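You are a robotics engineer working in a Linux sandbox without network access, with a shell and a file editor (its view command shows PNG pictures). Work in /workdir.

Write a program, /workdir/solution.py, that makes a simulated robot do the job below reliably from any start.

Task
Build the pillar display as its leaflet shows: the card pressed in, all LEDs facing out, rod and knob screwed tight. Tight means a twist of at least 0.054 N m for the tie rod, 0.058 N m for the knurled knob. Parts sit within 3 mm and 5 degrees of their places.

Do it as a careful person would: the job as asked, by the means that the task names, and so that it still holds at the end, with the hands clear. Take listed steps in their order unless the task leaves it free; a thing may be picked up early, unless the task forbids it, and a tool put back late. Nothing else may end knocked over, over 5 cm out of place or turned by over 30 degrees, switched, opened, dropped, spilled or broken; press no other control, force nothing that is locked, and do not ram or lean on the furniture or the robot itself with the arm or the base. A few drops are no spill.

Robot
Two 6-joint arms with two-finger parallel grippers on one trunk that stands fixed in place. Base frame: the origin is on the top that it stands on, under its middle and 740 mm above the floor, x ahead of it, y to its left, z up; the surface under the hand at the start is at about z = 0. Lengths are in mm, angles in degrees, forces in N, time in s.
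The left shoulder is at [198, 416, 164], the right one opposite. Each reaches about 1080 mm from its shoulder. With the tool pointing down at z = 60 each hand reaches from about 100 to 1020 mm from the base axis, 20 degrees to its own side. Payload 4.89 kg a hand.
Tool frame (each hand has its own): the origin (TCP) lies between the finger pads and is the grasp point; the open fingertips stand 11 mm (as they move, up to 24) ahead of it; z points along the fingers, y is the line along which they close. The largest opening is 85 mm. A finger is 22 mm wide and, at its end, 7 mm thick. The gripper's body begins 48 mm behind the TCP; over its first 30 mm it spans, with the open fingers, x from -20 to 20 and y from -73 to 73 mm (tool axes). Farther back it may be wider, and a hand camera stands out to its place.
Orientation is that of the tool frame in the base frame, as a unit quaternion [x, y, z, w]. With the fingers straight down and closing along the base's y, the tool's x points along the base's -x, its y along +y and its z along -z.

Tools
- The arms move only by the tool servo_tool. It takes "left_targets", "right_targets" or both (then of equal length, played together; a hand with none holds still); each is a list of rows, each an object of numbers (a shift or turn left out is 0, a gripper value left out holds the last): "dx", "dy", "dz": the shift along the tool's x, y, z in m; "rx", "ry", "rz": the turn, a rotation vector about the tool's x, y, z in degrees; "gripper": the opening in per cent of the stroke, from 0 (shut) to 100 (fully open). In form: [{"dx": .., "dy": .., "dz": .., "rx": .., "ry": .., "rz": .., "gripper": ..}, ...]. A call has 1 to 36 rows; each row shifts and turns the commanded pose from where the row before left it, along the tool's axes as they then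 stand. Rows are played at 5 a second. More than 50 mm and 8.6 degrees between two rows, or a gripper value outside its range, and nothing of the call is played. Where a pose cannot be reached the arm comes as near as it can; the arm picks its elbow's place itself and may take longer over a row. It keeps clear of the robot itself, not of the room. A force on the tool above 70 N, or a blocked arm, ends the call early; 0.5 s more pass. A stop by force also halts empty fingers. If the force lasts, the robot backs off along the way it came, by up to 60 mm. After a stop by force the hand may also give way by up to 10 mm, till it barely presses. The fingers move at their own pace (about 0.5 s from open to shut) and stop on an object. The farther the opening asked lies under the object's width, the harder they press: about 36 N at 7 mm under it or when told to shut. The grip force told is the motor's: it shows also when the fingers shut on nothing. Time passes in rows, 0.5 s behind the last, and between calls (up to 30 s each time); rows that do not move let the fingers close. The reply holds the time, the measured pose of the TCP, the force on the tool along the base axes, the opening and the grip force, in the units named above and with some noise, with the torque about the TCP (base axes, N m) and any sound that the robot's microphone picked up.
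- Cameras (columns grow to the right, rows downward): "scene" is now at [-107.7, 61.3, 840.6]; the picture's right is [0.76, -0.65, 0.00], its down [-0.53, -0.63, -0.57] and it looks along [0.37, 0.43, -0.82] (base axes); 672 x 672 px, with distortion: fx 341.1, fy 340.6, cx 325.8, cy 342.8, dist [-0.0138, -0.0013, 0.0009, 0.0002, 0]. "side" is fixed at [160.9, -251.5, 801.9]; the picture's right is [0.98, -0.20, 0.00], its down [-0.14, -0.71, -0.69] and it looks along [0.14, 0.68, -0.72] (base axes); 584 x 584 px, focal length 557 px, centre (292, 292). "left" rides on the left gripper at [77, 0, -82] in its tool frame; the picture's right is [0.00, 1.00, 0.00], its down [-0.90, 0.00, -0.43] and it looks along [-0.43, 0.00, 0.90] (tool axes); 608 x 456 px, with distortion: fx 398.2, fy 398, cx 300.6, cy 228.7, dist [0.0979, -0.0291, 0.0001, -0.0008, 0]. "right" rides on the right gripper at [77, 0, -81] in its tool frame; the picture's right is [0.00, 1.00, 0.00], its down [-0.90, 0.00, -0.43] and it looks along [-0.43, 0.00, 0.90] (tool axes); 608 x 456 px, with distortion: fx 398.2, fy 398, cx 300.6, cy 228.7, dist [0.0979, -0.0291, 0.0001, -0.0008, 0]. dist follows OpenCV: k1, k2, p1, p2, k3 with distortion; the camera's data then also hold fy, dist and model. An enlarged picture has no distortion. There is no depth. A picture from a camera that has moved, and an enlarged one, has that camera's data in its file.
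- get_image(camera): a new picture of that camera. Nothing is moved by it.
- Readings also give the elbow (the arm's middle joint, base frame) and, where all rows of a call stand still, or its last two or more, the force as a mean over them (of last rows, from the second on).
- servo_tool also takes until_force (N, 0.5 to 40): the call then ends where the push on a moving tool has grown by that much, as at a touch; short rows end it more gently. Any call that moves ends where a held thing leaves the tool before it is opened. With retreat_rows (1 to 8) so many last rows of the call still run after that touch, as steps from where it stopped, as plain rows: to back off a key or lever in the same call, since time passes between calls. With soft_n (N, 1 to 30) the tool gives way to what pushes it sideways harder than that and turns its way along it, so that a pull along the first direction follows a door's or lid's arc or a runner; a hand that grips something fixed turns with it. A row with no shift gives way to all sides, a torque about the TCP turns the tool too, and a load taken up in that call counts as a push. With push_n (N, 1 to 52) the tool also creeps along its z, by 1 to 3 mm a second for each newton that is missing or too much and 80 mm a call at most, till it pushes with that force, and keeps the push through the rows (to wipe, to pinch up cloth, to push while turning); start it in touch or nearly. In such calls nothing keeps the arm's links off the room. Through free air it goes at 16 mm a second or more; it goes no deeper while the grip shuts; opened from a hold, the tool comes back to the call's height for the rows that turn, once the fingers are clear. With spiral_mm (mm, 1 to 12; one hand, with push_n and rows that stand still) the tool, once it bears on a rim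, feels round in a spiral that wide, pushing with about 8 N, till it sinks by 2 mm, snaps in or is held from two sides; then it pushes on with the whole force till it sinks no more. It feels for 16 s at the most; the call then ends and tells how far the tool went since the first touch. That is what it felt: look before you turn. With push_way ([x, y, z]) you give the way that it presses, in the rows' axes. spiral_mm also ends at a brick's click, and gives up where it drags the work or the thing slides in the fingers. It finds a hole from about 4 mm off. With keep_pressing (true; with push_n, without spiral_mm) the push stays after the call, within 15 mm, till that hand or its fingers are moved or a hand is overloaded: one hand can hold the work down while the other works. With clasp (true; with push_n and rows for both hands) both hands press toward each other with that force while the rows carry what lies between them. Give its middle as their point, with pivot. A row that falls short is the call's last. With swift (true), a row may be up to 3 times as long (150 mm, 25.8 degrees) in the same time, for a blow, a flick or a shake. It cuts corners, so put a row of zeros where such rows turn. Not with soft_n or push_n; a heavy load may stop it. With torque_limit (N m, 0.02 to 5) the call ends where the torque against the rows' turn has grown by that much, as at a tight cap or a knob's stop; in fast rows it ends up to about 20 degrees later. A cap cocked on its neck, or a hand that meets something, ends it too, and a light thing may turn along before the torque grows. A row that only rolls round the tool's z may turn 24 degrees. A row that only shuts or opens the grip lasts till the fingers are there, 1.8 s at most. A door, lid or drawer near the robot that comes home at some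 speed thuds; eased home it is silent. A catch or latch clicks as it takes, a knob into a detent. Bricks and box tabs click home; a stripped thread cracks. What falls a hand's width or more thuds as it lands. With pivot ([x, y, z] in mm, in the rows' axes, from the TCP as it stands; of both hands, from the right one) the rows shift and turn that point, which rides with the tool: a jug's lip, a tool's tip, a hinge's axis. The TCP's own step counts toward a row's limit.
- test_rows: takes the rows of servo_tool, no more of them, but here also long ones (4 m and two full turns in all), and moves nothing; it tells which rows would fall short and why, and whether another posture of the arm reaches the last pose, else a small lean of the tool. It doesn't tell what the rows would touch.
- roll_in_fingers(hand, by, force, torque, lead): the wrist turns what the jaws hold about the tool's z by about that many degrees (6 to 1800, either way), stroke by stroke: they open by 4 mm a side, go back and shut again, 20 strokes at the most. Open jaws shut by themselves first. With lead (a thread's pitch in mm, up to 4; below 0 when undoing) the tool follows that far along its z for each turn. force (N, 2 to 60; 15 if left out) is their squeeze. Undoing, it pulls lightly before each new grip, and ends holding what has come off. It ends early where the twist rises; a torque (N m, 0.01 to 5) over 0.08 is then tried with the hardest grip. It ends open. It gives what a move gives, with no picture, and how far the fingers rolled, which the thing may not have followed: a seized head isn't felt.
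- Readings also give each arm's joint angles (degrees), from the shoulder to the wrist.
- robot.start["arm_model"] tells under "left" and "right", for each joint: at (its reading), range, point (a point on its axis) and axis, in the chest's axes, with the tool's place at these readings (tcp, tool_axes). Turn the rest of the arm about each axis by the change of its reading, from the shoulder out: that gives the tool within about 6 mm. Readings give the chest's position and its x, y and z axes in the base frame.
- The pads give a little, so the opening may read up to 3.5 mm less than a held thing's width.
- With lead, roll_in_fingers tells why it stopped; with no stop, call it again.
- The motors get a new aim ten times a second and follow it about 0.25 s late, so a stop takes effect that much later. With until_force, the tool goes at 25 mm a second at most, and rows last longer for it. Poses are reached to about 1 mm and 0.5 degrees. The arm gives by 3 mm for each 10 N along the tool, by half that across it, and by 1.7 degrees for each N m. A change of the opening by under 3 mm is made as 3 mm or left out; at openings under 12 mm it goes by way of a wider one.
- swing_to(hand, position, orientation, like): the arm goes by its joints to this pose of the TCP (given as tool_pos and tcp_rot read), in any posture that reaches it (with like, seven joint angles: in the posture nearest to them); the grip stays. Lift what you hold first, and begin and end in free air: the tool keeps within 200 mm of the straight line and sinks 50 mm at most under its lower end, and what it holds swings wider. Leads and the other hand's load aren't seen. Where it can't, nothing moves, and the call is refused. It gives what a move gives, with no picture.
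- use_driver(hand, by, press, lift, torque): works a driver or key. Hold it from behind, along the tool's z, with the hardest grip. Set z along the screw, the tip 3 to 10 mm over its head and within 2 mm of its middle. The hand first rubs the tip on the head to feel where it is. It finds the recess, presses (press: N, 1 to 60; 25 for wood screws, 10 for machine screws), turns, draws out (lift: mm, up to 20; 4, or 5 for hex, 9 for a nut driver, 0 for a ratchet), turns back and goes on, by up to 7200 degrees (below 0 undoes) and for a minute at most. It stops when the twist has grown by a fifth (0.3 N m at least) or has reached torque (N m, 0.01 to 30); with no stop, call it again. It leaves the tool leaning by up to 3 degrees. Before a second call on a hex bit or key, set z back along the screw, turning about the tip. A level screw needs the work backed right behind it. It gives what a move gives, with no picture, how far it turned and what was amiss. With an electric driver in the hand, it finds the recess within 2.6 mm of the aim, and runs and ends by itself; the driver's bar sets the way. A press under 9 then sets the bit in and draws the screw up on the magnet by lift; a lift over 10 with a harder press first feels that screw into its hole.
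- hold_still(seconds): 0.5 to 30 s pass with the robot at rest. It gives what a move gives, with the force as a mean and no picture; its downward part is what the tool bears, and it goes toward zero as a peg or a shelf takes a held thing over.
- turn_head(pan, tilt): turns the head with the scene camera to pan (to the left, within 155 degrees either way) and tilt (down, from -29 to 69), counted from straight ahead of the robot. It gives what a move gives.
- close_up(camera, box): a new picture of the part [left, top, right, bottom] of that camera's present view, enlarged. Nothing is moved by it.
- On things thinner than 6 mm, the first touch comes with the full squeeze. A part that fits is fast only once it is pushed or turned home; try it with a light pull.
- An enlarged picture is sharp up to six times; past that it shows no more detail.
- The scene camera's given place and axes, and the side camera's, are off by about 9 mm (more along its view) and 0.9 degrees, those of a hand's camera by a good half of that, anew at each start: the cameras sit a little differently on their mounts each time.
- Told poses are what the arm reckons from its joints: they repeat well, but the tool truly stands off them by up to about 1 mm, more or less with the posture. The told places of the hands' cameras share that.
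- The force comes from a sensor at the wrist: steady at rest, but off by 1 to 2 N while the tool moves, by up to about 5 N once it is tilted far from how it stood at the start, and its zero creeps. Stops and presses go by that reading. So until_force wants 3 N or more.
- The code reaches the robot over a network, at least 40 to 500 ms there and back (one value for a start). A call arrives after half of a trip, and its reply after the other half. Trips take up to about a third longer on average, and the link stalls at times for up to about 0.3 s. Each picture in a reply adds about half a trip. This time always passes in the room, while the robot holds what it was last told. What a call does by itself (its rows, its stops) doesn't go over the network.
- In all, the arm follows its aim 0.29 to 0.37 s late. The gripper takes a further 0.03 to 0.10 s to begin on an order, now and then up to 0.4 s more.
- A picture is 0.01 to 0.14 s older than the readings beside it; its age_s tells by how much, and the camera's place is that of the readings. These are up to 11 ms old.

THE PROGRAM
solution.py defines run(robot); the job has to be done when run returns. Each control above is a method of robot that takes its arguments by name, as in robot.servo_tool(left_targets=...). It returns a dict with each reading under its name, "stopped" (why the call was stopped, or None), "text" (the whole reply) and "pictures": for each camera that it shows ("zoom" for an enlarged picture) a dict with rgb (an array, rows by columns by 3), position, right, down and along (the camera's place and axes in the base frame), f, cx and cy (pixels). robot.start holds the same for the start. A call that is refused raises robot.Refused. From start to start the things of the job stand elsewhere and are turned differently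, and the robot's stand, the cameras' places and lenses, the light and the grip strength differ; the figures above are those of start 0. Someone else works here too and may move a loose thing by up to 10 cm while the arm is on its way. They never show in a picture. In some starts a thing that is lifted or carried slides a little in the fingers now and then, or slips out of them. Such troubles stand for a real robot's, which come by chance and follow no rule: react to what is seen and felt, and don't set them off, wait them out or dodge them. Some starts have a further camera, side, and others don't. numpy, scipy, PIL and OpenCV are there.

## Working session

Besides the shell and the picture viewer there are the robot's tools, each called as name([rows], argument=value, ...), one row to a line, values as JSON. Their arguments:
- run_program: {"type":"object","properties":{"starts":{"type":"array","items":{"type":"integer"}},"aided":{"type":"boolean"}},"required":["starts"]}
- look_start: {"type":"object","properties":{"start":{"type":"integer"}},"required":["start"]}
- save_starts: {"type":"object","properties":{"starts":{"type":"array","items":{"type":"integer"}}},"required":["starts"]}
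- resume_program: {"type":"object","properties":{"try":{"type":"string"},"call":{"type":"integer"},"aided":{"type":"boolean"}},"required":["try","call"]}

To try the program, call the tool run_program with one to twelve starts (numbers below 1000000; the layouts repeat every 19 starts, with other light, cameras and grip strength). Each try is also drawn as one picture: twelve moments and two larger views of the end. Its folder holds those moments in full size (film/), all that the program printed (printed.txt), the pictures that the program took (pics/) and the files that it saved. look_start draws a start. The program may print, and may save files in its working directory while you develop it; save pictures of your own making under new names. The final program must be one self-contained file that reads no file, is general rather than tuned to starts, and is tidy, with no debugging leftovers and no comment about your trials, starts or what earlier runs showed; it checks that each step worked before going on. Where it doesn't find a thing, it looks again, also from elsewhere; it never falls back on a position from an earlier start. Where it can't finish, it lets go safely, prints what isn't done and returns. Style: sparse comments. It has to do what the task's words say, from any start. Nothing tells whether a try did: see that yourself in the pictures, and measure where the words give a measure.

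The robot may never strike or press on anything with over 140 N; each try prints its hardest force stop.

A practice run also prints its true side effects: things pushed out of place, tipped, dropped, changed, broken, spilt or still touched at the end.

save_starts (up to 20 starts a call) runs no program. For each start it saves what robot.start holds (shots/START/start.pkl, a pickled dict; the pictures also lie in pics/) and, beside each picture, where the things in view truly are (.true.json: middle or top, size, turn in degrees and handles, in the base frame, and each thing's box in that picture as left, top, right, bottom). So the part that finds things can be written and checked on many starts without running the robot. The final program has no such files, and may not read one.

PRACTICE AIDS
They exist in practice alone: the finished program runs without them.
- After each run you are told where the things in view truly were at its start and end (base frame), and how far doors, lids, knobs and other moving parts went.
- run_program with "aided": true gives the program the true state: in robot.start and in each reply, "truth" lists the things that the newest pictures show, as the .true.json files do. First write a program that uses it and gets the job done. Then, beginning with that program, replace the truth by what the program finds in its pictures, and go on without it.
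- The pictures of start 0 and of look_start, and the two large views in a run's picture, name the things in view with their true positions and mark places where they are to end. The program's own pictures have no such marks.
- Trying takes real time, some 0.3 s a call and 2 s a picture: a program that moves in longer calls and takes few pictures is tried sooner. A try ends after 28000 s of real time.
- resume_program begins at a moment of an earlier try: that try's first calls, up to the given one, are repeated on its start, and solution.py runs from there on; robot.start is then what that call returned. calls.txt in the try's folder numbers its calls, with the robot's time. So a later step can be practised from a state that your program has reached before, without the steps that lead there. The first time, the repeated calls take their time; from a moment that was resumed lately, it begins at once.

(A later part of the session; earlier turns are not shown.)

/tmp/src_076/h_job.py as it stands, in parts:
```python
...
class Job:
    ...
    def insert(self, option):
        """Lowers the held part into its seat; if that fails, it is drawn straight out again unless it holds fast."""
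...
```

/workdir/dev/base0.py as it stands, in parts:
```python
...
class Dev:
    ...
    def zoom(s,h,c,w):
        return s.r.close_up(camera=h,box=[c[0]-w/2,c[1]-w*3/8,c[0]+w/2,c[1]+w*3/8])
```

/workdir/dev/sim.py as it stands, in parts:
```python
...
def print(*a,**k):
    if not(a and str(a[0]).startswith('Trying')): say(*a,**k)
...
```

View /workdir/runs/077_start196/film.png

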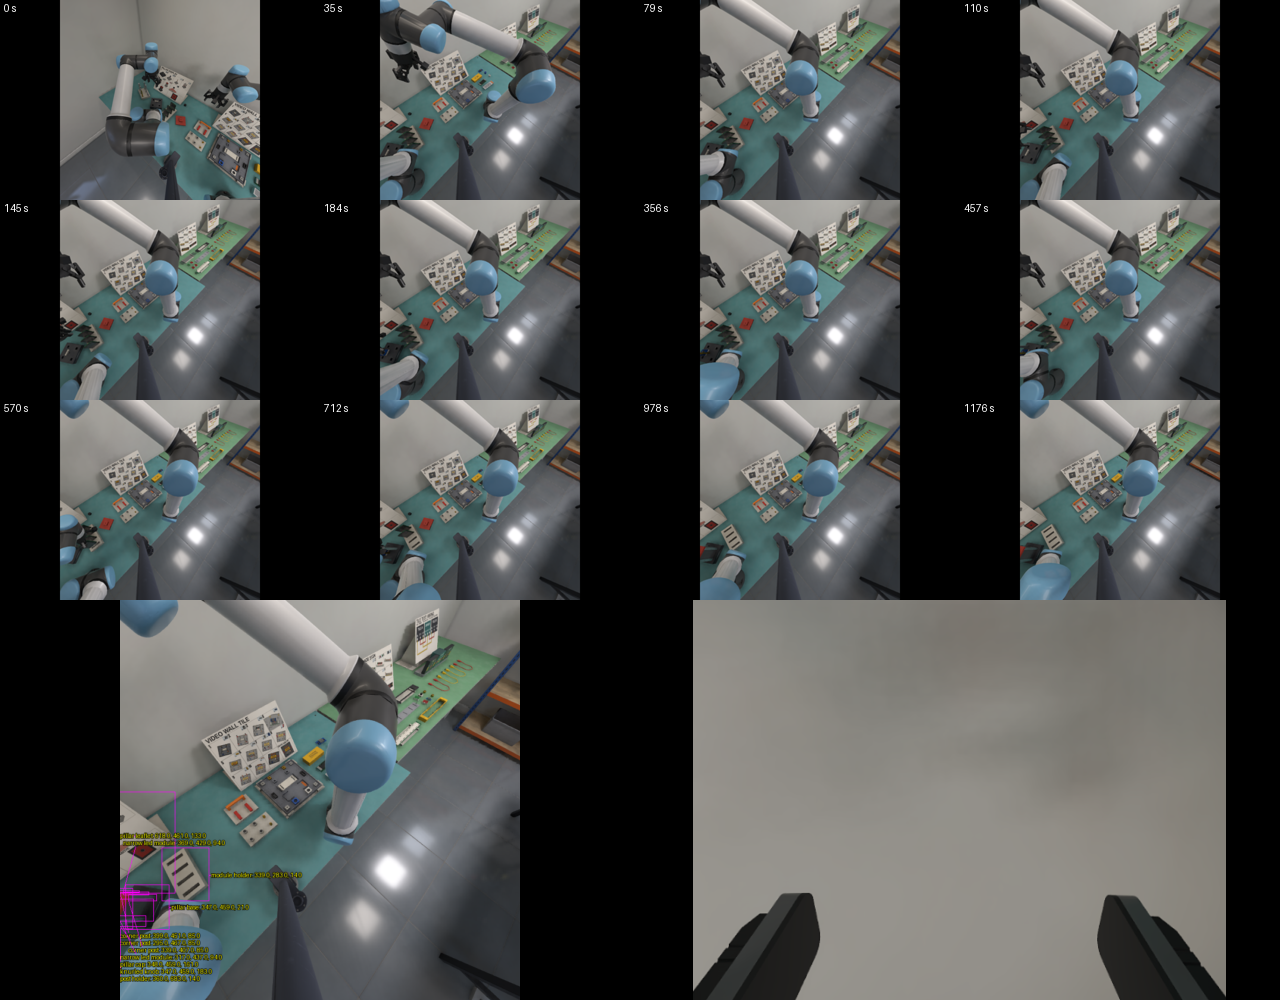

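run_program(starts=[200,201,202,203,204,205,206])

```text
start 200: the program ran to its end; ended at 1039 s after 361 calls; force stops 0; side effects: none; picture: runs/078_start200/film.png
truly, at the start (base frame, mm): pillar base middle [300.0, 470.0, 21.0], turned -92.0 degrees; corner post middle [280.0, 762.0, 75.0], turned -91.0 degrees; corner post middle [279.0, 707.0, 75.0], turned -91.0 degrees; corner post middle [344.0, 761.0, 75.0], turned -91.0 degrees; corner post middle [343.0, 706.0, 75.0], turned -91.0 degrees; narrow led module middle [237.0, 284.0, 64.0], turned -94.0 degrees; narrow led module middle [291.0, 280.0, 64.0], turned -94.0 degrees; narrow led module middle [345.0, 277.0, 64.0], turned -94.0 degrees; narrow led module middle [399.0, 274.0, 64.0], turned -94.0 degrees; pillar cap middle [343.0, 129.0, 13.0], turned -83.0 degrees; player card middle [343.0, 651.0, 34.0], turned -91.0 degrees; tie rod middle [276.0, 654.0, 83.0], turned -91.0 degrees; knurled knob middle [416.0, 445.0, 9.0], turned 126.0 degrees; carrying handle middle [471.0, -70.0, 26.0], turned -90.0 degrees; side lock middle [409.0, -38.0, 16.0], turned -90.0 degrees; lock holder middle [435.0, -70.0, 7.0], turned -90.0 degrees
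truly, at the end (base frame, mm): pillar base middle [301.0, 469.0, 21.0], turned -93.0 degrees; corner post middle [336.0, 429.0, 85.0], turned 176.0 degrees; corner post middle [341.0, 504.0, 85.0], turned -93.0 degrees; corner post middle [261.0, 434.0, 85.0], turned -3.0 degrees; corner post middle [266.0, 509.0, 85.0], turned -93.0 degrees; narrow led module middle [338.0, 466.0, 94.0], turned 87.0 degrees; narrow led module middle [303.0, 506.0, 94.0], turned 176.0 degrees; narrow led module middle [299.0, 432.0, 94.0], turned -3.0 degrees; narrow led module middle [264.0, 472.0, 94.0], turned -93.0 degrees; pillar cap middle [301.0, 470.0, 161.0], turned -3.0 degrees; player card middle [318.0, 468.0, 65.0], turned -94.0 degrees; tie rod middle [301.0, 469.0, 105.0], turned -136.0 degrees; knurled knob middle [301.0, 469.0, 182.0], turned 46.0 degrees; module holder middle [333.0, 277.0, 14.0], turned -93.0 degrees; post holder middle [311.0, 706.0, 14.0], turned -91.0 degrees; pillar leaflet middle [585.0, 597.0, 133.0], turned -99.0 degrees
Trying again: the rack stands otherwise than it was thought to.
The pillar display is built.

start 201: the program ran to its end; ended at 1165 s after 387 calls; force stops 0; side effects: none; picture: runs/078_start201/film.png
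truly, at the start (base frame, mm): pillar base middle [299.0, 527.0, 21.0], turned 90.0 degrees; corner post middle [291.0, 751.0, 75.0], turned -93.0 degrees; corner post middle [288.0, 696.0, 75.0], turned -93.0 degrees; corner post middle [355.0, 748.0, 75.0], turned -93.0 degrees; corner post middle [352.0, 693.0, 75.0], turned -93.0 degrees; narrow led module middle [232.0, 382.0, 64.0], turned -98.0 degrees; narrow led module middle [285.0, 374.0, 64.0], turned -98.0 degrees; narrow led module middle [339.0, 367.0, 64.0], turned -98.0 degrees; narrow led module middle [392.0, 359.0, 64.0], turned -98.0 degrees; pillar cap middle [97.0, 219.0, 13.0], turned -119.0 degrees; player card middle [349.0, 638.0, 34.0], turned -93.0 degrees; tie rod middle [282.0, 643.0, 83.0], turned -93.0 degrees; knurled knob middle [405.0, 491.0, 9.0], turned -46.0 degrees; pillar leaflet middle [575.0, 575.0, 133.0], turned -90.0 degrees; carrying handle middle [421.0, -20.0, 26.0], turned -90.0 degrees; side lock middle [359.0, 12.0, 16.0], turned -90.0 degrees
truly, at the end (base frame, mm): pillar base middle [300.0, 527.0, 21.0], turned 90.0 degrees; corner post middle [337.0, 489.0, 85.0], turned -90.0 degrees; corner post middle [337.0, 564.0, 85.0], turned 0.0 degrees; corner post middle [263.0, 489.0, 85.0], turned -90.0 degrees; corner post middle [263.0, 564.0, 85.0], turned -90.0 degrees; narrow led module middle [338.0, 527.0, 94.0], turned 90.0 degrees; narrow led module middle [300.0, 564.0, 94.0], turned 180.0 degrees; narrow led module middle [300.0, 489.0, 94.0], turned 0.0 degrees; narrow led module middle [262.0, 527.0, 94.0], turned -90.0 degrees; pillar cap middle [299.0, 527.0, 161.0], turned 90.0 degrees; player card middle [283.0, 527.0, 65.0], turned 90.0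 degrees; tie rod middle [300.0, 527.0, 105.0], turned -143.0 degrees; knurled knob middle [299.0, 527.0, 183.0], turned 150.0 degrees; module holder middle [311.0, 369.0, 14.0], turned -97.0 degrees; post holder middle [320.0, 695.0, 14.0], turned -93.0 degrees; pillar leaflet middle [575.0, 575.0, 133.0], turned -90.0 degrees
The pillar display is built.

start 202: the program ran to its end; ended at 1127 s after 417 calls; force stops 0; side effects: none; picture: runs/078_start202/film.png
truly, at the start (base frame, mm): pillar base middle [404.0, 484.0, 21.0], turned 161.0 degrees; corner post middle [322.0, 741.0, 75.0], turned -85.0 degrees; corner post middle [326.0, 686.0, 75.0], turned -85.0 degrees; corner post middle [386.0, 746.0, 75.0], turned -85.0 degrees; corner post middle [390.0, 692.0, 75.0], turned -85.0 degrees; narrow led module middle [256.0, 305.0, 64.0], turned -94.0 degrees; narrow led module middle [309.0, 301.0, 64.0], turned -94.0 degrees; narrow led module middle [363.0, 298.0, 64.0], turned -94.0 degrees; narrow led module middle [417.0, 294.0, 64.0], turned -94.0 degrees; pillar cap middle [558.0, 236.0, 13.0], turned -104.0 degrees; player card middle [395.0, 637.0, 34.0], turned -85.0 degrees; tie rod middle [328.0, 633.0, 83.0], turned -85.0 degrees; knurled knob middle [227.0, 392.0, 9.0], turned -148.0 degrees; carrying handle middle [471.0, -70.0, 26.0], turned -90.0 degrees; side lock middle [409.0, -38.0, 16.0], turned -90.0 degrees; pillar leaflet middle [625.0, 555.0, 133.0], turned -90.0 degrees
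truly, at the end (base frame, mm): pillar base middle [404.0, 484.0, 21.0], turned 161.0 degrees; corner post middle [381.0, 532.0, 85.0], turned -109.0 degrees; corner post middle [452.0, 508.0, 85.0], turned -109.0 degrees; corner post middle [428.0, 437.0, 85.0], turned 161.0 degrees; corner post middle [357.0, 461.0, 85.0], turned -110.0 degrees; narrow led module middle [417.0, 520.0, 94.0], turned 160.0 degrees; narrow led module middle [441.0, 472.0, 94.0], turned 72.0 degrees; narrow led module middle [392.0, 449.0, 94.0], turned -19.0 degrees; narrow led module middle [369.0, 497.0, 94.0], turned -109.0 degrees; pillar cap middle [405.0, 485.0, 161.0], turned -19.0 degrees; player card middle [400.0, 468.0, 65.0], turned 161.0 degrees; tie rod middle [404.0, 484.0, 105.0], turned -104.0 degrees; knurled knob middle [404.0, 484.0, 183.0], turned 63.0 degrees; pillar leaflet middle [625.0, 555.0, 133.0], turned -90.0 degrees; module holder middle [354.0, 298.0, 14.0], turned -93.0 degrees; post holder middle [358.0, 689.0, 14.0], turned -85.0 degrees
Trying again: the post has slid in the fingers.
Trying again: the module has slid in the fingers.
The pillar display is built.

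start 203: the program ran to its end; ended at 1054 s after 340 calls; force stops 0; side effects: none; picture: runs/078_start203/film.png
truly, at the start (base frame, mm): pillar base middle [210.0, 121.0, 21.0], turned -27.0 degrees; corner post middle [395.0, 304.0, 75.0], turned -89.0 degrees; corner post middle [396.0, 249.0, 75.0], turned -89.0 degrees; corner post middle [459.0, 305.0, 75.0], turned -89.0 degrees; corner post middle [460.0, 250.0, 75.0], turned -89.0 degrees; narrow led module middle [303.0, -74.0, 64.0], turned -87.0 degrees; narrow led module middle [357.0, -71.0, 64.0], turned -87.0 degrees; narrow led module middle [411.0, -68.0, 64.0], turned -87.0 degrees; narrow led module middle [465.0, -65.0, 64.0], turned -87.0 degrees; pillar cap middle [197.0, -219.0, 13.0], turned -175.0 degrees; player card middle [462.0, 195.0, 34.0], turned -89.0 degrees; tie rod middle [395.0, 195.0, 83.0], turned -89.0 degrees; knurled knob middle [454.0, 117.0, 9.0], turned 18.0 degrees; pillar leaflet middle [622.0, 137.0, 133.0], turned -91.0 degrees; module holder middle [384.0, -69.0, 14.0], turned -87.0 degrees; post holder middle [428.0, 249.0, 14.0], turned -89.0 degrees
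truly, at the end (base frame, mm): pillar base middle [210.0, 120.0, 21.0], turned -27.0 degrees; corner post middle [260.0, 136.0, 85.0], turned -117.0 degrees; corner post middle [226.0, 70.0, 85.0], turned -117.0 degrees; corner post middle [159.0, 104.0, 85.0], turned -117.0 degrees; corner post middle [193.0, 171.0, 85.0], turned -117.0 degrees; narrow led module middle [193.0, 87.0, 94.0], turned -27.0 degrees; narrow led module middle [244.0, 103.0, 94.0], turned 62.0 degrees; narrow led module middle [227.0, 153.0, 94.0], turned 153.0 degrees; narrow led module middle [176.0, 137.0, 94.0], turned -117.0 degrees; pillar cap middle [210.0, 120.0, 161.0], turned -117.0 degrees; player card middle [217.0, 136.0, 65.0], turned -27.0 degrees; tie rod middle [210.0, 120.0, 105.0], turned -68.0 degrees; knurled knob middle [210.0, 121.0, 183.0], turned -44.0 degrees; post holder middle [429.0, 249.0, 14.0], turned -89.0 degrees; module holder middle [384.0, -69.0, 14.0], turned -87.0 degrees; pillar leaflet middle [622.0, 137.0, 133.0], turned -91.0 degrees
Trying again: the knob stands otherwise than it was thought to.
The pillar display is built.

start 204: the program ran to its end; ended at 1315 s after 457 calls; force stops 0; side effects: none; picture: runs/078_start204/film.png
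truly, at the start (base frame, mm): pillar base middle [218.0, 65.0, 21.0], turned -93.0 degrees; corner post middle [197.0, 319.0, 75.0], turned -77.0 degrees; corner post middle [209.0, 266.0, 75.0], turned -77.0 degrees; corner post middle [259.0, 334.0, 75.0], turned -77.0 degrees; corner post middle [271.0, 280.0, 75.0], turned -77.0 degrees; narrow led module middle [132.0, -146.0, 64.0], turned -64.0 degrees; narrow led module middle [181.0, -122.0, 64.0], turned -64.0 degrees; narrow led module middle [229.0, -98.0, 64.0], turned -64.0 degrees; narrow led module middle [278.0, -74.0, 64.0], turned -64.0 degrees; pillar cap middle [174.0, -307.0, 13.0], turned 175.0 degrees; player card middle [284.0, 227.0, 34.0], turned -77.0 degrees; tie rod middle [218.0, 213.0, 83.0], turned -77.0 degrees; knurled knob middle [364.0, -294.0, 9.0], turned 134.0 degrees; pillar leaflet middle [475.0, 24.0, 133.0], turned -97.0 degrees; carrying handle middle [421.0, -470.0, 26.0], turned -90.0 degrees; lock holder middle [385.0, -470.0, 7.0], turned -90.0 degrees
truly, at the end (base frame, mm): pillar base middle [218.0, 65.0, 21.0], turned -93.0 degrees; corner post middle [257.0, 101.0, 85.0], turned -3.0 degrees; corner post middle [179.0, 30.0, 85.0], turned -92.0 degrees; corner post middle [254.0, 26.0, 85.0], turned -91.0 degrees; corner post middle [182.0, 104.0, 85.0], turned -93.0 degrees; narrow led module middle [180.0, 67.0, 94.0], turned 87.0 degrees; narrow led module middle [217.0, 28.0, 94.0], turned -3.0 degrees; narrow led module middle [219.0, 103.0, 94.0], turned 178.0 degrees; narrow led module middle [255.0, 64.0, 94.0], turned 87.0 degrees; pillar cap middle [218.0, 65.0, 161.0], turned -93.0 degrees; player card middle [235.0, 64.0, 65.0], turned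 -93.0 degrees; tie rod middle [218.0, 65.0, 105.0], turned -87.0 degrees; knurled knob middle [218.0, 65.0, 183.0], turned 150.0 degrees; module holder middle [205.0, -110.0, 14.0], turned -64.0 degrees; pillar leaflet middle [475.0, 24.0, 133.0], turned -97.0 degrees; post holder middle [241.0, 273.0, 14.0], turned -77.0 degrees
Trying again: the rack stands otherwise than it was thought to.
Trying again: the module stands otherwise than it was thought to.
Trying again: the module left the fingers.
Trying again: the right arm has no free path.
Trying again: the right arm has no free path.
Trying again: the module stands otherwise than it was thought to.
Trying again: the module stands otherwise than it was thought to.
Trying again: the module stands otherwise than it was thought to.
Trying again: the knob stands otherwise than it was thought to.
Trying again: the knob has to be looked at again.
The pillar display is built.

start 205: the program ran to its end; ended at 1200 s after 388 calls; force stops 0; side effects: none; picture: runs/078_start205/film.png
truly, at the start (base frame, mm): pillar base middle [245.0, 572.0, 21.0], turned -99.0 degrees; corner post middle [366.0, 701.0, 75.0], turned -72.0 degrees; corner post middle [383.0, 649.0, 75.0], turned -72.0 degrees; corner post middle [427.0, 721.0, 75.0], turned -72.0 degrees; corner post middle [444.0, 668.0, 75.0], turned -72.0 degrees; narrow led module middle [206.0, 362.0, 64.0], turned -76.0 degrees; narrow led module middle [259.0, 376.0, 64.0], turned -76.0 degrees; narrow led module middle [311.0, 389.0, 64.0], turned -76.0 degrees; narrow led module middle [363.0, 402.0, 64.0], turned -76.0 degrees; pillar cap middle [407.0, 227.0, 13.0], turned -96.0 degrees; player card middle [461.0,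 616.0, 34.0], turned -72.0 degrees; tie rod middle [397.0, 597.0, 83.0], turned -72.0 degrees; knurled knob middle [471.0, 500.0, 9.0], turned -40.0 degrees; carrying handle middle [471.0, -70.0, 26.0], turned -90.0 degrees; side lock middle [409.0, -38.0, 16.0], turned -90.0 degrees; magnet foot middle [312.0, -14.0, 18.0], turned -90.0 degrees
truly, at the end (base frame, mm): pillar base middle [269.0, 588.0, 21.0], turned -98.0 degrees; corner post middle [312.0, 620.0, 85.0], turned -8.0 degrees; corner post middle [301.0, 546.0, 85.0], turned -8.0 degrees; corner post middle [238.0, 631.0, 85.0], turned 172.0 degrees; corner post middle [227.0, 557.0, 85.0], turned -99.0 degrees; narrow led module middle [275.0, 626.0, 94.0], turned 172.0 degrees; narrow led module middle [306.0, 583.0, 94.0], turned 82.0 degrees; narrow led module middle [264.0, 551.0, 94.0], turned -8.0 degrees; narrow led module middle [232.0, 594.0, 94.0], turned -98.0 degrees; pillar cap middle [269.0, 589.0, 161.0], turned -8.0 degrees; player card middle [286.0, 586.0, 65.0], turned -98.0 degrees; tie rod middle [269.0, 588.0, 105.0], turned -47.0 degrees; knurled knob middle [269.0, 588.0, 183.0], turned -30.0 degrees; post holder middle [413.0, 659.0, 14.0], turned -72.0 degrees; module holder middle [284.0, 381.0, 14.0], turned -75.0 degrees; pillar leaflet middle [614.0, 477.0, 133.0], turned -93.0 degrees
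Trying again: the knob has to be looked at again.
The pillar display is built.

start 206: the program ran to its end; ended at 1041 s after 334 calls; force stops 0; side effects: none; picture: runs/078_start206/film.png
truly, at the start (base frame, mm): pillar base middle [252.0, -52.0, 21.0], turned 79.0 degrees; corner post middle [307.0, 201.0, 75.0], turned -130.0 degrees; corner post middle [272.0, 159.0, 75.0], turned -130.0 degrees; corner post middle [356.0, 160.0, 75.0], turned -130.0 degrees; corner post middle [321.0, 118.0, 75.0], turned -130.0 degrees; narrow led module middle [206.0, -206.0, 64.0], turned -104.0 degrees; narrow led module middle [259.0, -219.0, 64.0], turned -104.0 degrees; narrow led module middle [311.0, -232.0, 64.0], turned -104.0 degrees; narrow led module middle [364.0, -245.0, 64.0], turned -104.0 degrees; pillar cap middle [414.0, -379.0, 13.0], turned -179.0 degrees; player card middle [286.0, 76.0, 34.0], turned -130.0 degrees; tie rod middle [235.0, 120.0, 83.0], turned -130.0 degrees; knurled knob middle [371.0, -75.0, 9.0], turned -19.0 degrees; pillar leaflet middle [536.0, 0.0, 133.0], turned -89.0 degrees; carrying handle middle [421.0, -570.0, 26.0], turned -90.0 degrees; post holder middle [296.0, 139.0, 14.0], turned -130.0 degrees
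truly, at the end (base frame, mm): pillar base middle [252.0, -52.0, 21.0], turned 79.0 degrees; corner post middle [208.0, -82.0, 85.0], turned -101.0 degrees; corner post middle [223.0, -8.0, 85.0], turned -102.0 degrees; corner post middle [282.0, -96.0, 85.0], turned -102.0 degrees; corner post middle [296.0, -23.0, 85.0], turned -102.0 degrees; narrow led module middle [215.0, -45.0, 94.0], turned -101.0 degrees; narrow led module middle [260.0, -16.0, 94.0], turned 169.0 degrees; narrow led module middle [289.0, -59.0, 94.0], turned 79.0 degrees; narrow led module middle [245.0, -89.0, 94.0], turned -11.0 degrees; pillar cap middle [252.0, -52.0, 161.0], turned -101.0 degrees; player card middle [235.0, -49.0, 65.0], turned 78.0 degrees; tie rod middle [252.0, -52.0, 105.0], turned -144.0 degrees; knurled knob middle [252.0, -52.0, 182.0], turned -67.0 degrees; module holder middle [285.0, -226.0, 14.0], turned -104.0 degrees; post holder middle [296.0, 139.0, 14.0], turned -130.0 degrees; pillar leaflet middle [536.0, 0.0, 133.0], turned -89.0 degrees
The pillar display is built.
```

```bash
cd /workdir && ls runs/078_start204 runs/078_start204/film; ls runs/078_start204/pics/*.png | wc -l; grep -n close_up runs/078_start204/calls.txt | wc -l; cat dev/mont.py | head -30; grep -n "def end_for_end" -A8 src/*.py; grep -n "def greenness" -A22 src/*.py
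```

```text
runs/078_start204:
calls.txt
film
film.png
pics
printed.txt
solution.py

runs/078_start204/film:
00_0s.png
01_34s.png
02_73s.png
03_106s.png
04_140s.png
05_261s.png
06_393s.png
07_559s.png
08_698s.png
09_873s.png
10_1204s.png
11_1315s.png
154
150
import sys
from PIL import Image, ImageDraw
import os
def mont(files,out,cols=2,scale=1.0,rot=False,label=True):
    ims=[Image.open(f).convert('RGB') if isinstance(f,str) else f for f in files]
    if rot: ims=[i.rotate(180) for i in ims]
    w=int(max(i.width for i in ims)*scale);h=int(max(i.height for i in ims)*scale)
    W=Image.new('RGB',(w*cols,h*((len(ims)+cols-1)//cols)))
    for j,im in enumerate(ims):
        im=im.resize((int(im.width*scale),int(im.height*scale)),Image.LANCZOS)
        if label and isinstance(files[j],str): ImageDraw.Draw(im).text((3,3),os.path.basename(files[j]),fill=(255,255,0))
        W.paste(im,((j%cols)*w,(j//cols)*h))
    W.save(out)
if __name__=='__main__':
    a=sys.argv[1:]
    mont(a[4:],a[0],int(a[1]),float(a[2]),a[3]=='r')
src/a_shapes.py:220:def end_for_end(part):
src/a_shapes.py-221-    return shift(z=part.shape.height) @ turn(y=180)
src/a_shapes.py-222-
src/a_shapes.py-223-
src/a_shapes.py-224-def lying(part):
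src/a_shapes.py-225-    """The poses in which a part lies flat on the table, with its middle over the origin."""
src/a_shapes.py-226-    high = part.shape.bounds[1]
src/a_shapes.py-227-    return [shift(z=high[1]) @ turn(x=90) @ turn(z=a) @ shift(z=-high[2] / 2)
src/a_shapes.py-228-            for a in range(0, 360, 90 if high[0] == high[1] else 180)]
src/e_find.py:108:def greenness(view, modules):
src/e_find.py-109-    """How much greener the modules' tops are at the back than at the LEDs; below zero if they face the other way."""
src/e_find.py-110-    sides = [np.concatenate([apply(m.T, lattice(range(-20, 21, 4), (y,), (119.5,))) for m in modules])
src/e_find.py-111-             for y in (3.5, -4)]
src/e_find.py-112-    seen = view.visible(sides[0], []) & view.visible(sides[1], [])
src/e_find.py-113-    back, front = (np.log(view.colour(points)) @ (-0.5, 1, -0.5) for points in sides)
src/e_find.py-114-    return float(np.median((back - front)[seen])) if seen.any() else 0.0
src/e_find.py-115-
src/e_find.py-116-
src/e_find.py-117-def tint(view, part, screens=()):
src/e_find.py-118-    """How far the card shows blue, or the rod brass, where it should be, from 0 to 1; None if it is hidden."""
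src/e_find.py-119-    sign, points = 1, [(x, 0, z) for x in (-17, 17) for z in range(28, 58, 4)] + [(x, 0, 56) for x in range(-15, 16, 5)]
src/e_find.py-120-    if part.kind == 'rod':
src/e_find.py-121-        sign, points = -1, [(0, 0, z) for z in range(30, 120, 6)]
src/e_find.py-122-    points = apply(part.T, points)
src/e_find.py-123-    points = points[view.visible(points, list(screens))]
src/e_find.py-124-    if len(points) > 3:
src/e_find.py-125-        return ramp(np.percentile(np.log(view.colour(points)) @ (0, -sign, sign), 70), 0.14, 0.3)
src/e_find.py-126-
src/e_find.py-127-
src/e_find.py-128-def likeness(view, thing, riders):
src/e_find.py-129-    """Whether the marks that tell a thing's kind and its front are where they should be, from 0 to 1."""
src/e_find.py-130-    def screens(but=None):
```

View /workdir/runs/078_start204/film.png

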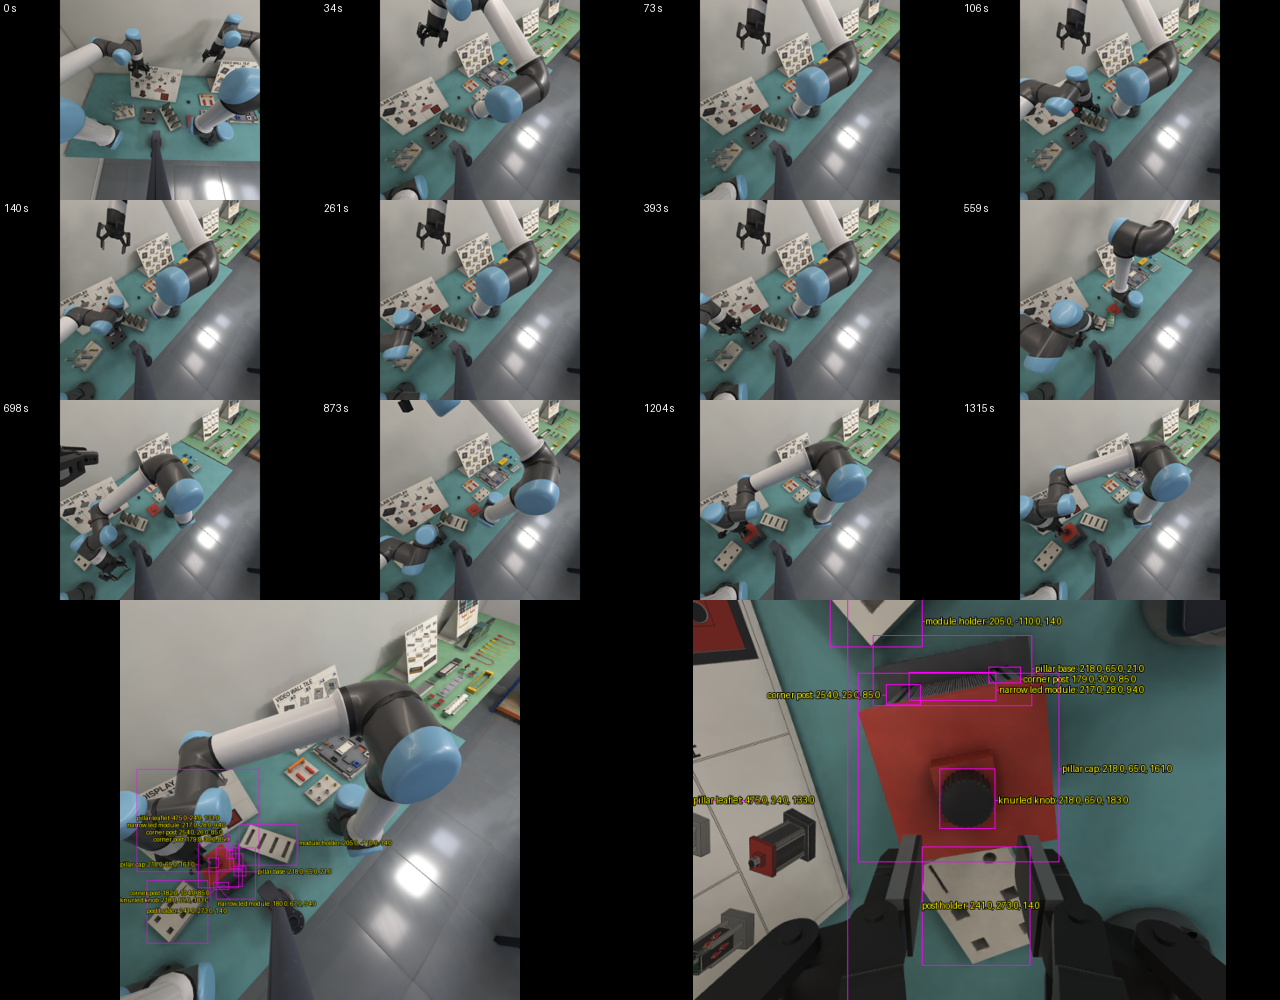

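```bash
cd /workdir && python3 - <<'E'
from PIL import Image
import glob,re
im=Image.open('runs/078_start204/film/11_1315s.png'); print(im.size)
w=im.size[0]/400
im.crop((int(60*w),int(225*w),int(140*w),int(310*w))).resize((640,680),Image.LANCZOS).save('/tmp/a.png')
T=[float(l.split()[1]) for l in open('runs/078_start204/calls.txt') if 'close_up' in l]
F=sorted(glob.glob('runs/078_start204/pics/*zoom.png')); print(len(T),len(F))
print([(round(t),f.split('/')[-1][:3]) for t,f in zip(T,F) if 540<t<1100])
E
```

```text
(640, 400)
150 150
[(554, '244'), (559, '247'), (568, '250'), (571, '252'), (589, '255'), (595, '257'), (605, '261'), (636, '266'), (638, '268'), (642, '270'), (645, '272'), (649, '274'), (662, '277'), (700, '286'), (703, '288'), (715, '294'), (717, '296'), (726, '299'), (738, '303'), (740, '305'), (761, '308'), (766, '310'), (771, '312'), (786, '316'), (794, '321'), (798, '323'), (798, '324'), (812, '329'), (815, '332'), (831, '337'), (836, '340'), (841, '343'), (845, '346'), (853, '351'), (858, '353'), (858, '354'), (860, '356'), (875, '362'), (878, '365'), (893, '369'), (897, '372'), (902, '375'), (907, '378'), (915, '383'), (928, '387'), (928, '388'), (942, '393'), (949, '399'), (957, '402'), (961, '405'), (970, '409'), (974, '412'), (982, '417'), (990, '419'), (990, '420'), (1004, '425'), (1007, '428'), (1034, '435'), (1037, '438'), (1050, '444'), (1058, '447'), (1058, '448'), (1066, '452'), (1069, '455'), (1079, '459'), (1082, '461'), (1086, '464'), (1088, '466'), (1091, '468'), (1097, '471')]
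```

View /tmp/a.png

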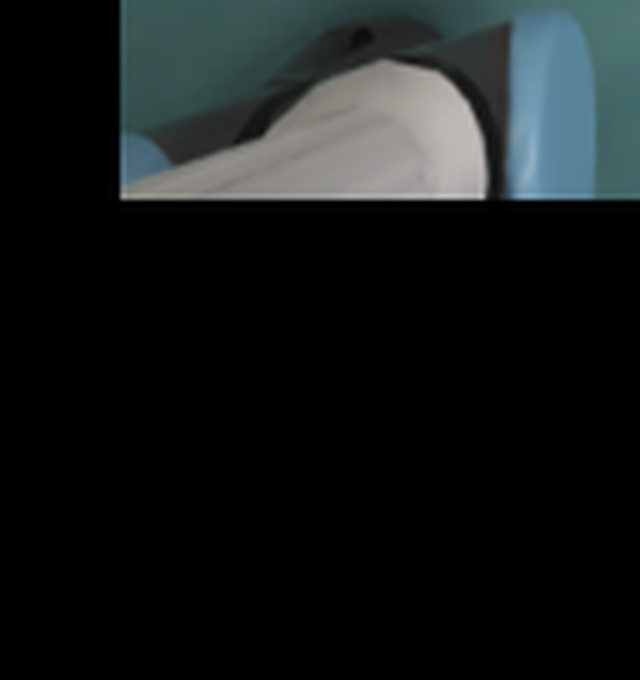

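```bash
cd /workdir/runs/078_start204/pics && python3 - <<'E'
import sys; sys.path.insert(0,'/workdir/dev')
from PIL import Image, ImageDraw
ns='261 266 268 270 272 274 277 286 288 294 296 299 303 305 308 310 312 316 321 323'.split()
W=Image.new('RGB',(5*304,4*228))
for j,n in enumerate(ns):
    im=Image.open(n+'_zoom.png').convert('RGB').resize((304,228),Image.LANCZOS); ImageDraw.Draw(im).text((3,3),n,fill=(255,255,0)); W.paste(im,(j%5*304,j//5*228))
W.save('/tmp/a.png')
E
```

```text
(no output)
```

View /tmp/a.png

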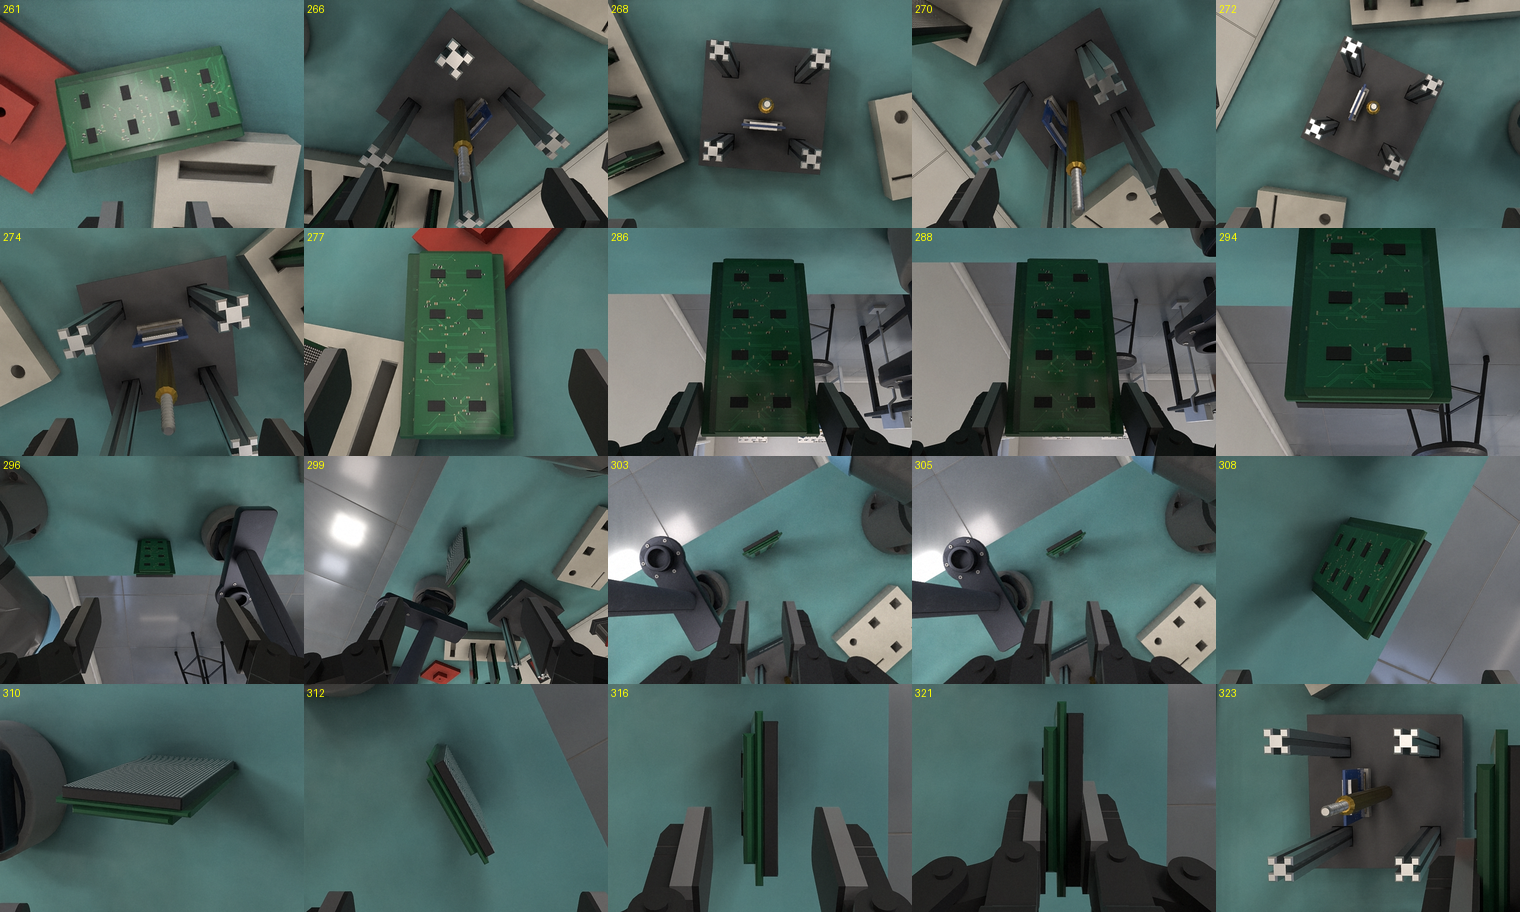

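```bash
cd /workdir/runs/078_start204/pics && python3 - <<'E'
from PIL import Image, ImageDraw
ns='323 329 353 419 447 452'.split()
W=Image.new('RGB',(3*500,2*375))
for j,n in enumerate(ns):
    im=Image.open(n+'_zoom.png').convert('RGB').resize((500,375),Image.LANCZOS); ImageDraw.Draw(im).text((3,3),n,fill=(255,255,0)); W.paste(im,(j%3*500,j//3*375))
W.save('/tmp/a.png')
E
```

```text
(no output)
```

View /tmp/a.png

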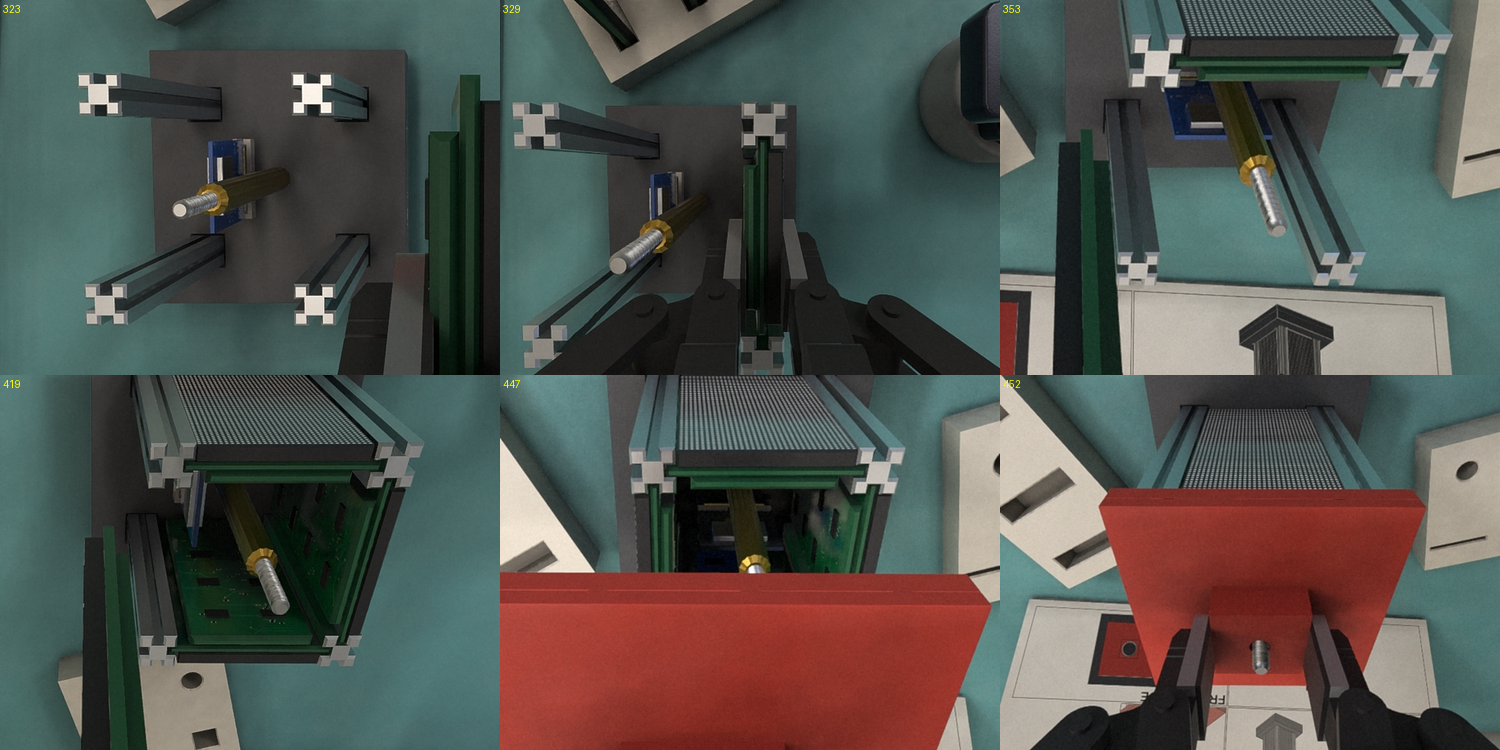

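resume_program(try="runs/072_start186", call=1)

```text
start 186: the program ran to its end; ended at 4 s after 2 calls; force stops 0; side effects: none; picture: runs/079_start186/film.png
truly, at the start (base frame, mm): pillar base middle [246.0, 572.0, 21.0], turned -99.0 degrees; corner post middle [366.0, 701.0, 75.0], turned -72.0 degrees; corner post middle [383.0, 648.0, 75.0], turned -72.0 degrees; corner post middle [427.0, 721.0, 75.0], turned -72.0 degrees; corner post middle [444.0, 668.0, 75.0], turned -72.0 degrees; narrow led module middle [206.0, 362.0, 64.0], turned -76.0 degrees; narrow led module middle [259.0, 376.0, 64.0], turned -76.0 degrees; narrow led module middle [311.0, 389.0, 64.0], turned -76.0 degrees; narrow led module middle [364.0, 402.0, 64.0], turned -76.0 degrees; pillar cap middle [408.0, 227.0, 13.0], turned -96.0 degrees; player card middle [461.0, 616.0, 34.0], turned -72.0 degrees; tie rod middle [397.0, 597.0, 83.0], turned -72.0 degrees; knurled knob middle [471.0, 500.0, 9.0], turned -40.0 degrees; carrying handle middle [471.0, -70.0, 26.0], turned -90.0 degrees; side lock middle [409.0, -38.0, 16.0], turned -90.0 degrees; lock holder middle [435.0, -70.0, 7.0], turned -90.0 degrees
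truly, at the end (base frame, mm): pillar base middle [246.0, 572.0, 21.0], turned -99.0 degrees; corner post middle [366.0, 701.0, 75.0], turned -72.0 degrees; corner post middle [383.0, 648.0, 75.0], turned -72.0 degrees; corner post middle [427.0, 721.0, 75.0], turned -72.0 degrees; corner post middle [444.0, 668.0, 75.0], turned -72.0 degrees; narrow led module middle [206.0, 362.0, 64.0], turned -76.0 degrees; narrow led module middle [259.0, 376.0, 64.0], turned -76.0 degrees; narrow led module middle [311.0, 389.0, 64.0], turned -76.0 degrees; narrow led module middle [364.0, 402.0, 64.0], turned -76.0 degrees; pillar cap middle [408.0, 227.0, 13.0], turned -96.0 degrees; player card middle [461.0, 616.0, 34.0], turned -72.0 degrees; tie rod middle [397.0, 597.0, 83.0], turned -72.0 degrees; knurled knob middle [471.0, 500.0, 9.0], turned -40.0 degrees; carrying handle middle [471.0, -70.0, 26.0], turned -90.0 degrees; side lock middle [409.0, -38.0, 16.0], turned -90.0 degrees; lock holder middle [435.0, -70.0, 7.0], turned -90.0 degrees
Stopped: 'scene'. Not done: card, tie rod, corner post, corner post, corner post, corner post, LED module, LED module, LED module, LED module, cap, knob
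```

```bash
cd /workdir && cmp solution.py /tmp/final_076.py && echo same; grep -n "  # \|^# [^-]" solution.py | cut -c1-170; grep -n "open(\|pickle\|np.load\|imread\|imwrite\|print(" solution.py | cut -c1-150; grep -n -i "start [0-9]\|earlier run\|trial\|debug\|layout" solution.py
```

```text
same
167:# How far above its seat a part meets the mouth that takes it.
169:# Turns about its own axis that leave a part the same.
182:        self.views, self.sunk = [], 0  # of a stray part: the pictures that show it, and how deep it may stick
271:PAD = 12.0  # a grasp's point lies this far ahead of the TCP
272:SAG = 24.0  # how far a part may slide in the fingers and still be held
274:OVERHEAD = 190.0  # above everything on the table
325:    HOUSING = ((70, 64), (115, 72), (147, 77))  # the shoulder as balls along its axis
433:        self.shunned = {arm: [] for arm in arms}  # poses that an arm has failed to get to
504:SPARE, LOOSE = 18.0, 8.0  # the opening over a part's width when taking it and when letting go
505:FIRST_TURN = range(0, 151, 15)  # the steps of the turn that starts a thread
578:        self.rim = self.stroke - 1  # the least height at which the part has stood beside its seat
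723:                if (way @ T[:3, :2] * T[2, :2]).max() < 0.08:  # the lowest corner leads, so as not to ride up
1058:SURE = {'base': 0.7, 'holder': 0.6, 'rack': 0.42, 'cap': 0.65, 'knob': 0.75}  # the score of a plain find
1059:# The height of a thing's top, its half sizes, its colour, and the turns that have to be told apart.
1240:# Long edges by which a part is hooked onto a line in space.
1249:# Colours on a part: where they are, and on which face along y (0 for any).
1261:# The things that may show each colour.
1602:    tall = part.shape.height > 100 or edge_on  # else a swing does not show
2283:        least, depth = (0.3, 3.5) if part.kind == 'module' else (0.4, 2.5)  # a module shows little from above
2368:TIGHT = 0.08  # N m
2550:            if not loose.sunk or self.sight.trust(loose, loose.T) < 1:  # among other parts, it is first looked at twice
2610:            if swingable and heights[-1] < heights[0] - 1.5:  # it is giving way in the fingers
2740:                print(f'Trying again: {trouble}.')
2816:                print(f'Trying again: {trouble}.')
2846:        print('The pillar display is built.')
2848:        print(f'Stopped: {trouble}. Not done:', ', '.join(NAMES[kind] for kind in job.todo))
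```

```bash
cd /workdir && (cat /tmp/final_076.py; echo; echo; cat dev/resume.py) > solution.py && tail -7 solution.py
```

```text
_run=run
def run(robot):
    robot.start.setdefault('pictures',{})
    robot.start['pictures']['scene']=robot.get_image(camera='scene')['pictures']['scene']
    _run(robot)
```

resume_program(try="runs/072_start186", call=1)

```text
start 186: the program ran to its end; ended at 1248 s after 437 calls; force stops 0; side effects: none; picture: runs/080_start186/film.png
truly, at the start (base frame, mm): pillar base middle [246.0, 572.0, 21.0], turned -99.0 degrees; corner post middle [366.0, 701.0, 75.0], turned -72.0 degrees; corner post middle [383.0, 648.0, 75.0], turned -72.0 degrees; corner post middle [427.0, 721.0, 75.0], turned -72.0 degrees; corner post middle [444.0, 668.0, 75.0], turned -72.0 degrees; narrow led module middle [206.0, 362.0, 64.0], turned -76.0 degrees; narrow led module middle [259.0, 376.0, 64.0], turned -76.0 degrees; narrow led module middle [311.0, 389.0, 64.0], turned -76.0 degrees; narrow led module middle [364.0, 402.0, 64.0], turned -76.0 degrees; pillar cap middle [408.0, 227.0, 13.0], turned -96.0 degrees; player card middle [461.0, 616.0, 34.0], turned -72.0 degrees; tie rod middle [397.0, 597.0, 83.0], turned -72.0 degrees; knurled knob middle [471.0, 500.0, 9.0], turned -40.0 degrees; carrying handle middle [471.0, -70.0, 26.0], turned -90.0 degrees; side lock middle [409.0, -38.0, 16.0], turned -90.0 degrees; lock holder middle [435.0, -70.0, 7.0], turned -90.0 degrees
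truly, at the end (base frame, mm): pillar base middle [219.0, 660.0, 21.0], turned -98.0 degrees; corner post middle [262.0, 692.0, 85.0], turned -8.0 degrees; corner post middle [187.0, 703.0, 85.0], turned -9.0 degrees; corner post middle [251.0, 618.0, 85.0], turned -8.0 degrees; corner post middle [176.0, 629.0, 85.0], turned -9.0 degrees; narrow led module middle [225.0, 698.0, 94.0], turned 172.0 degrees; narrow led module middle [257.0, 655.0, 94.0], turned 81.0 degrees; narrow led module middle [182.0, 666.0, 94.0], turned -99.0 degrees; narrow led module middle [213.0, 623.0, 94.0], turned -9.0 degrees; pillar cap middle [219.0, 660.0, 161.0], turned -9.0 degrees; player card middle [236.0, 658.0, 65.0], turned -98.0 degrees; tie rod middle [219.0, 660.0, 105.0], turned -46.0 degrees; knurled knob middle [219.0, 660.0, 183.0], turned -45.0 degrees; post holder middle [413.0, 658.0, 14.0], turned -72.0 degrees; module holder middle [283.0, 381.0, 14.0], turned -76.0 degrees; locating pin middle [258.0, -126.0, 20.0], turned -90.0 degrees
Trying again: the base has to be looked at again.
Trying again: the post left the fingers.
The pillar display is built.
```

```bash
cd /workdir && cp /tmp/final_076.py solution.py && cmp solution.py runs/078_start206/solution.py && cmp solution.py runs/076_start188/solution.py && echo "final file restored"; grep -c swing_to runs/080_start186/calls.txt; for d in runs/07[678]_*; do echo $d $(grep -c "left the fingers" $d/printed.txt) $(grep -c "has slid" $d/printed.txt); done
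```

```text
final file restored
6
runs/076_start188 0 0
runs/076_start189 0 0
runs/076_start190 0 0
runs/076_start191 0 0
runs/076_start192 1 0
runs/076_start193 0 0
runs/077_start194 1 1
runs/077_start195 1 1
runs/077_start196 2 0
runs/077_start197 1 1
runs/077_start198 1 0
runs/077_start199 0 0
runs/078_start200 0 0
runs/078_start201 0 0
runs/078_start202 0 2
runs/078_start203 0 0
runs/078_start204 1 0
runs/078_start205 0 0
runs/078_start206 0 0
```

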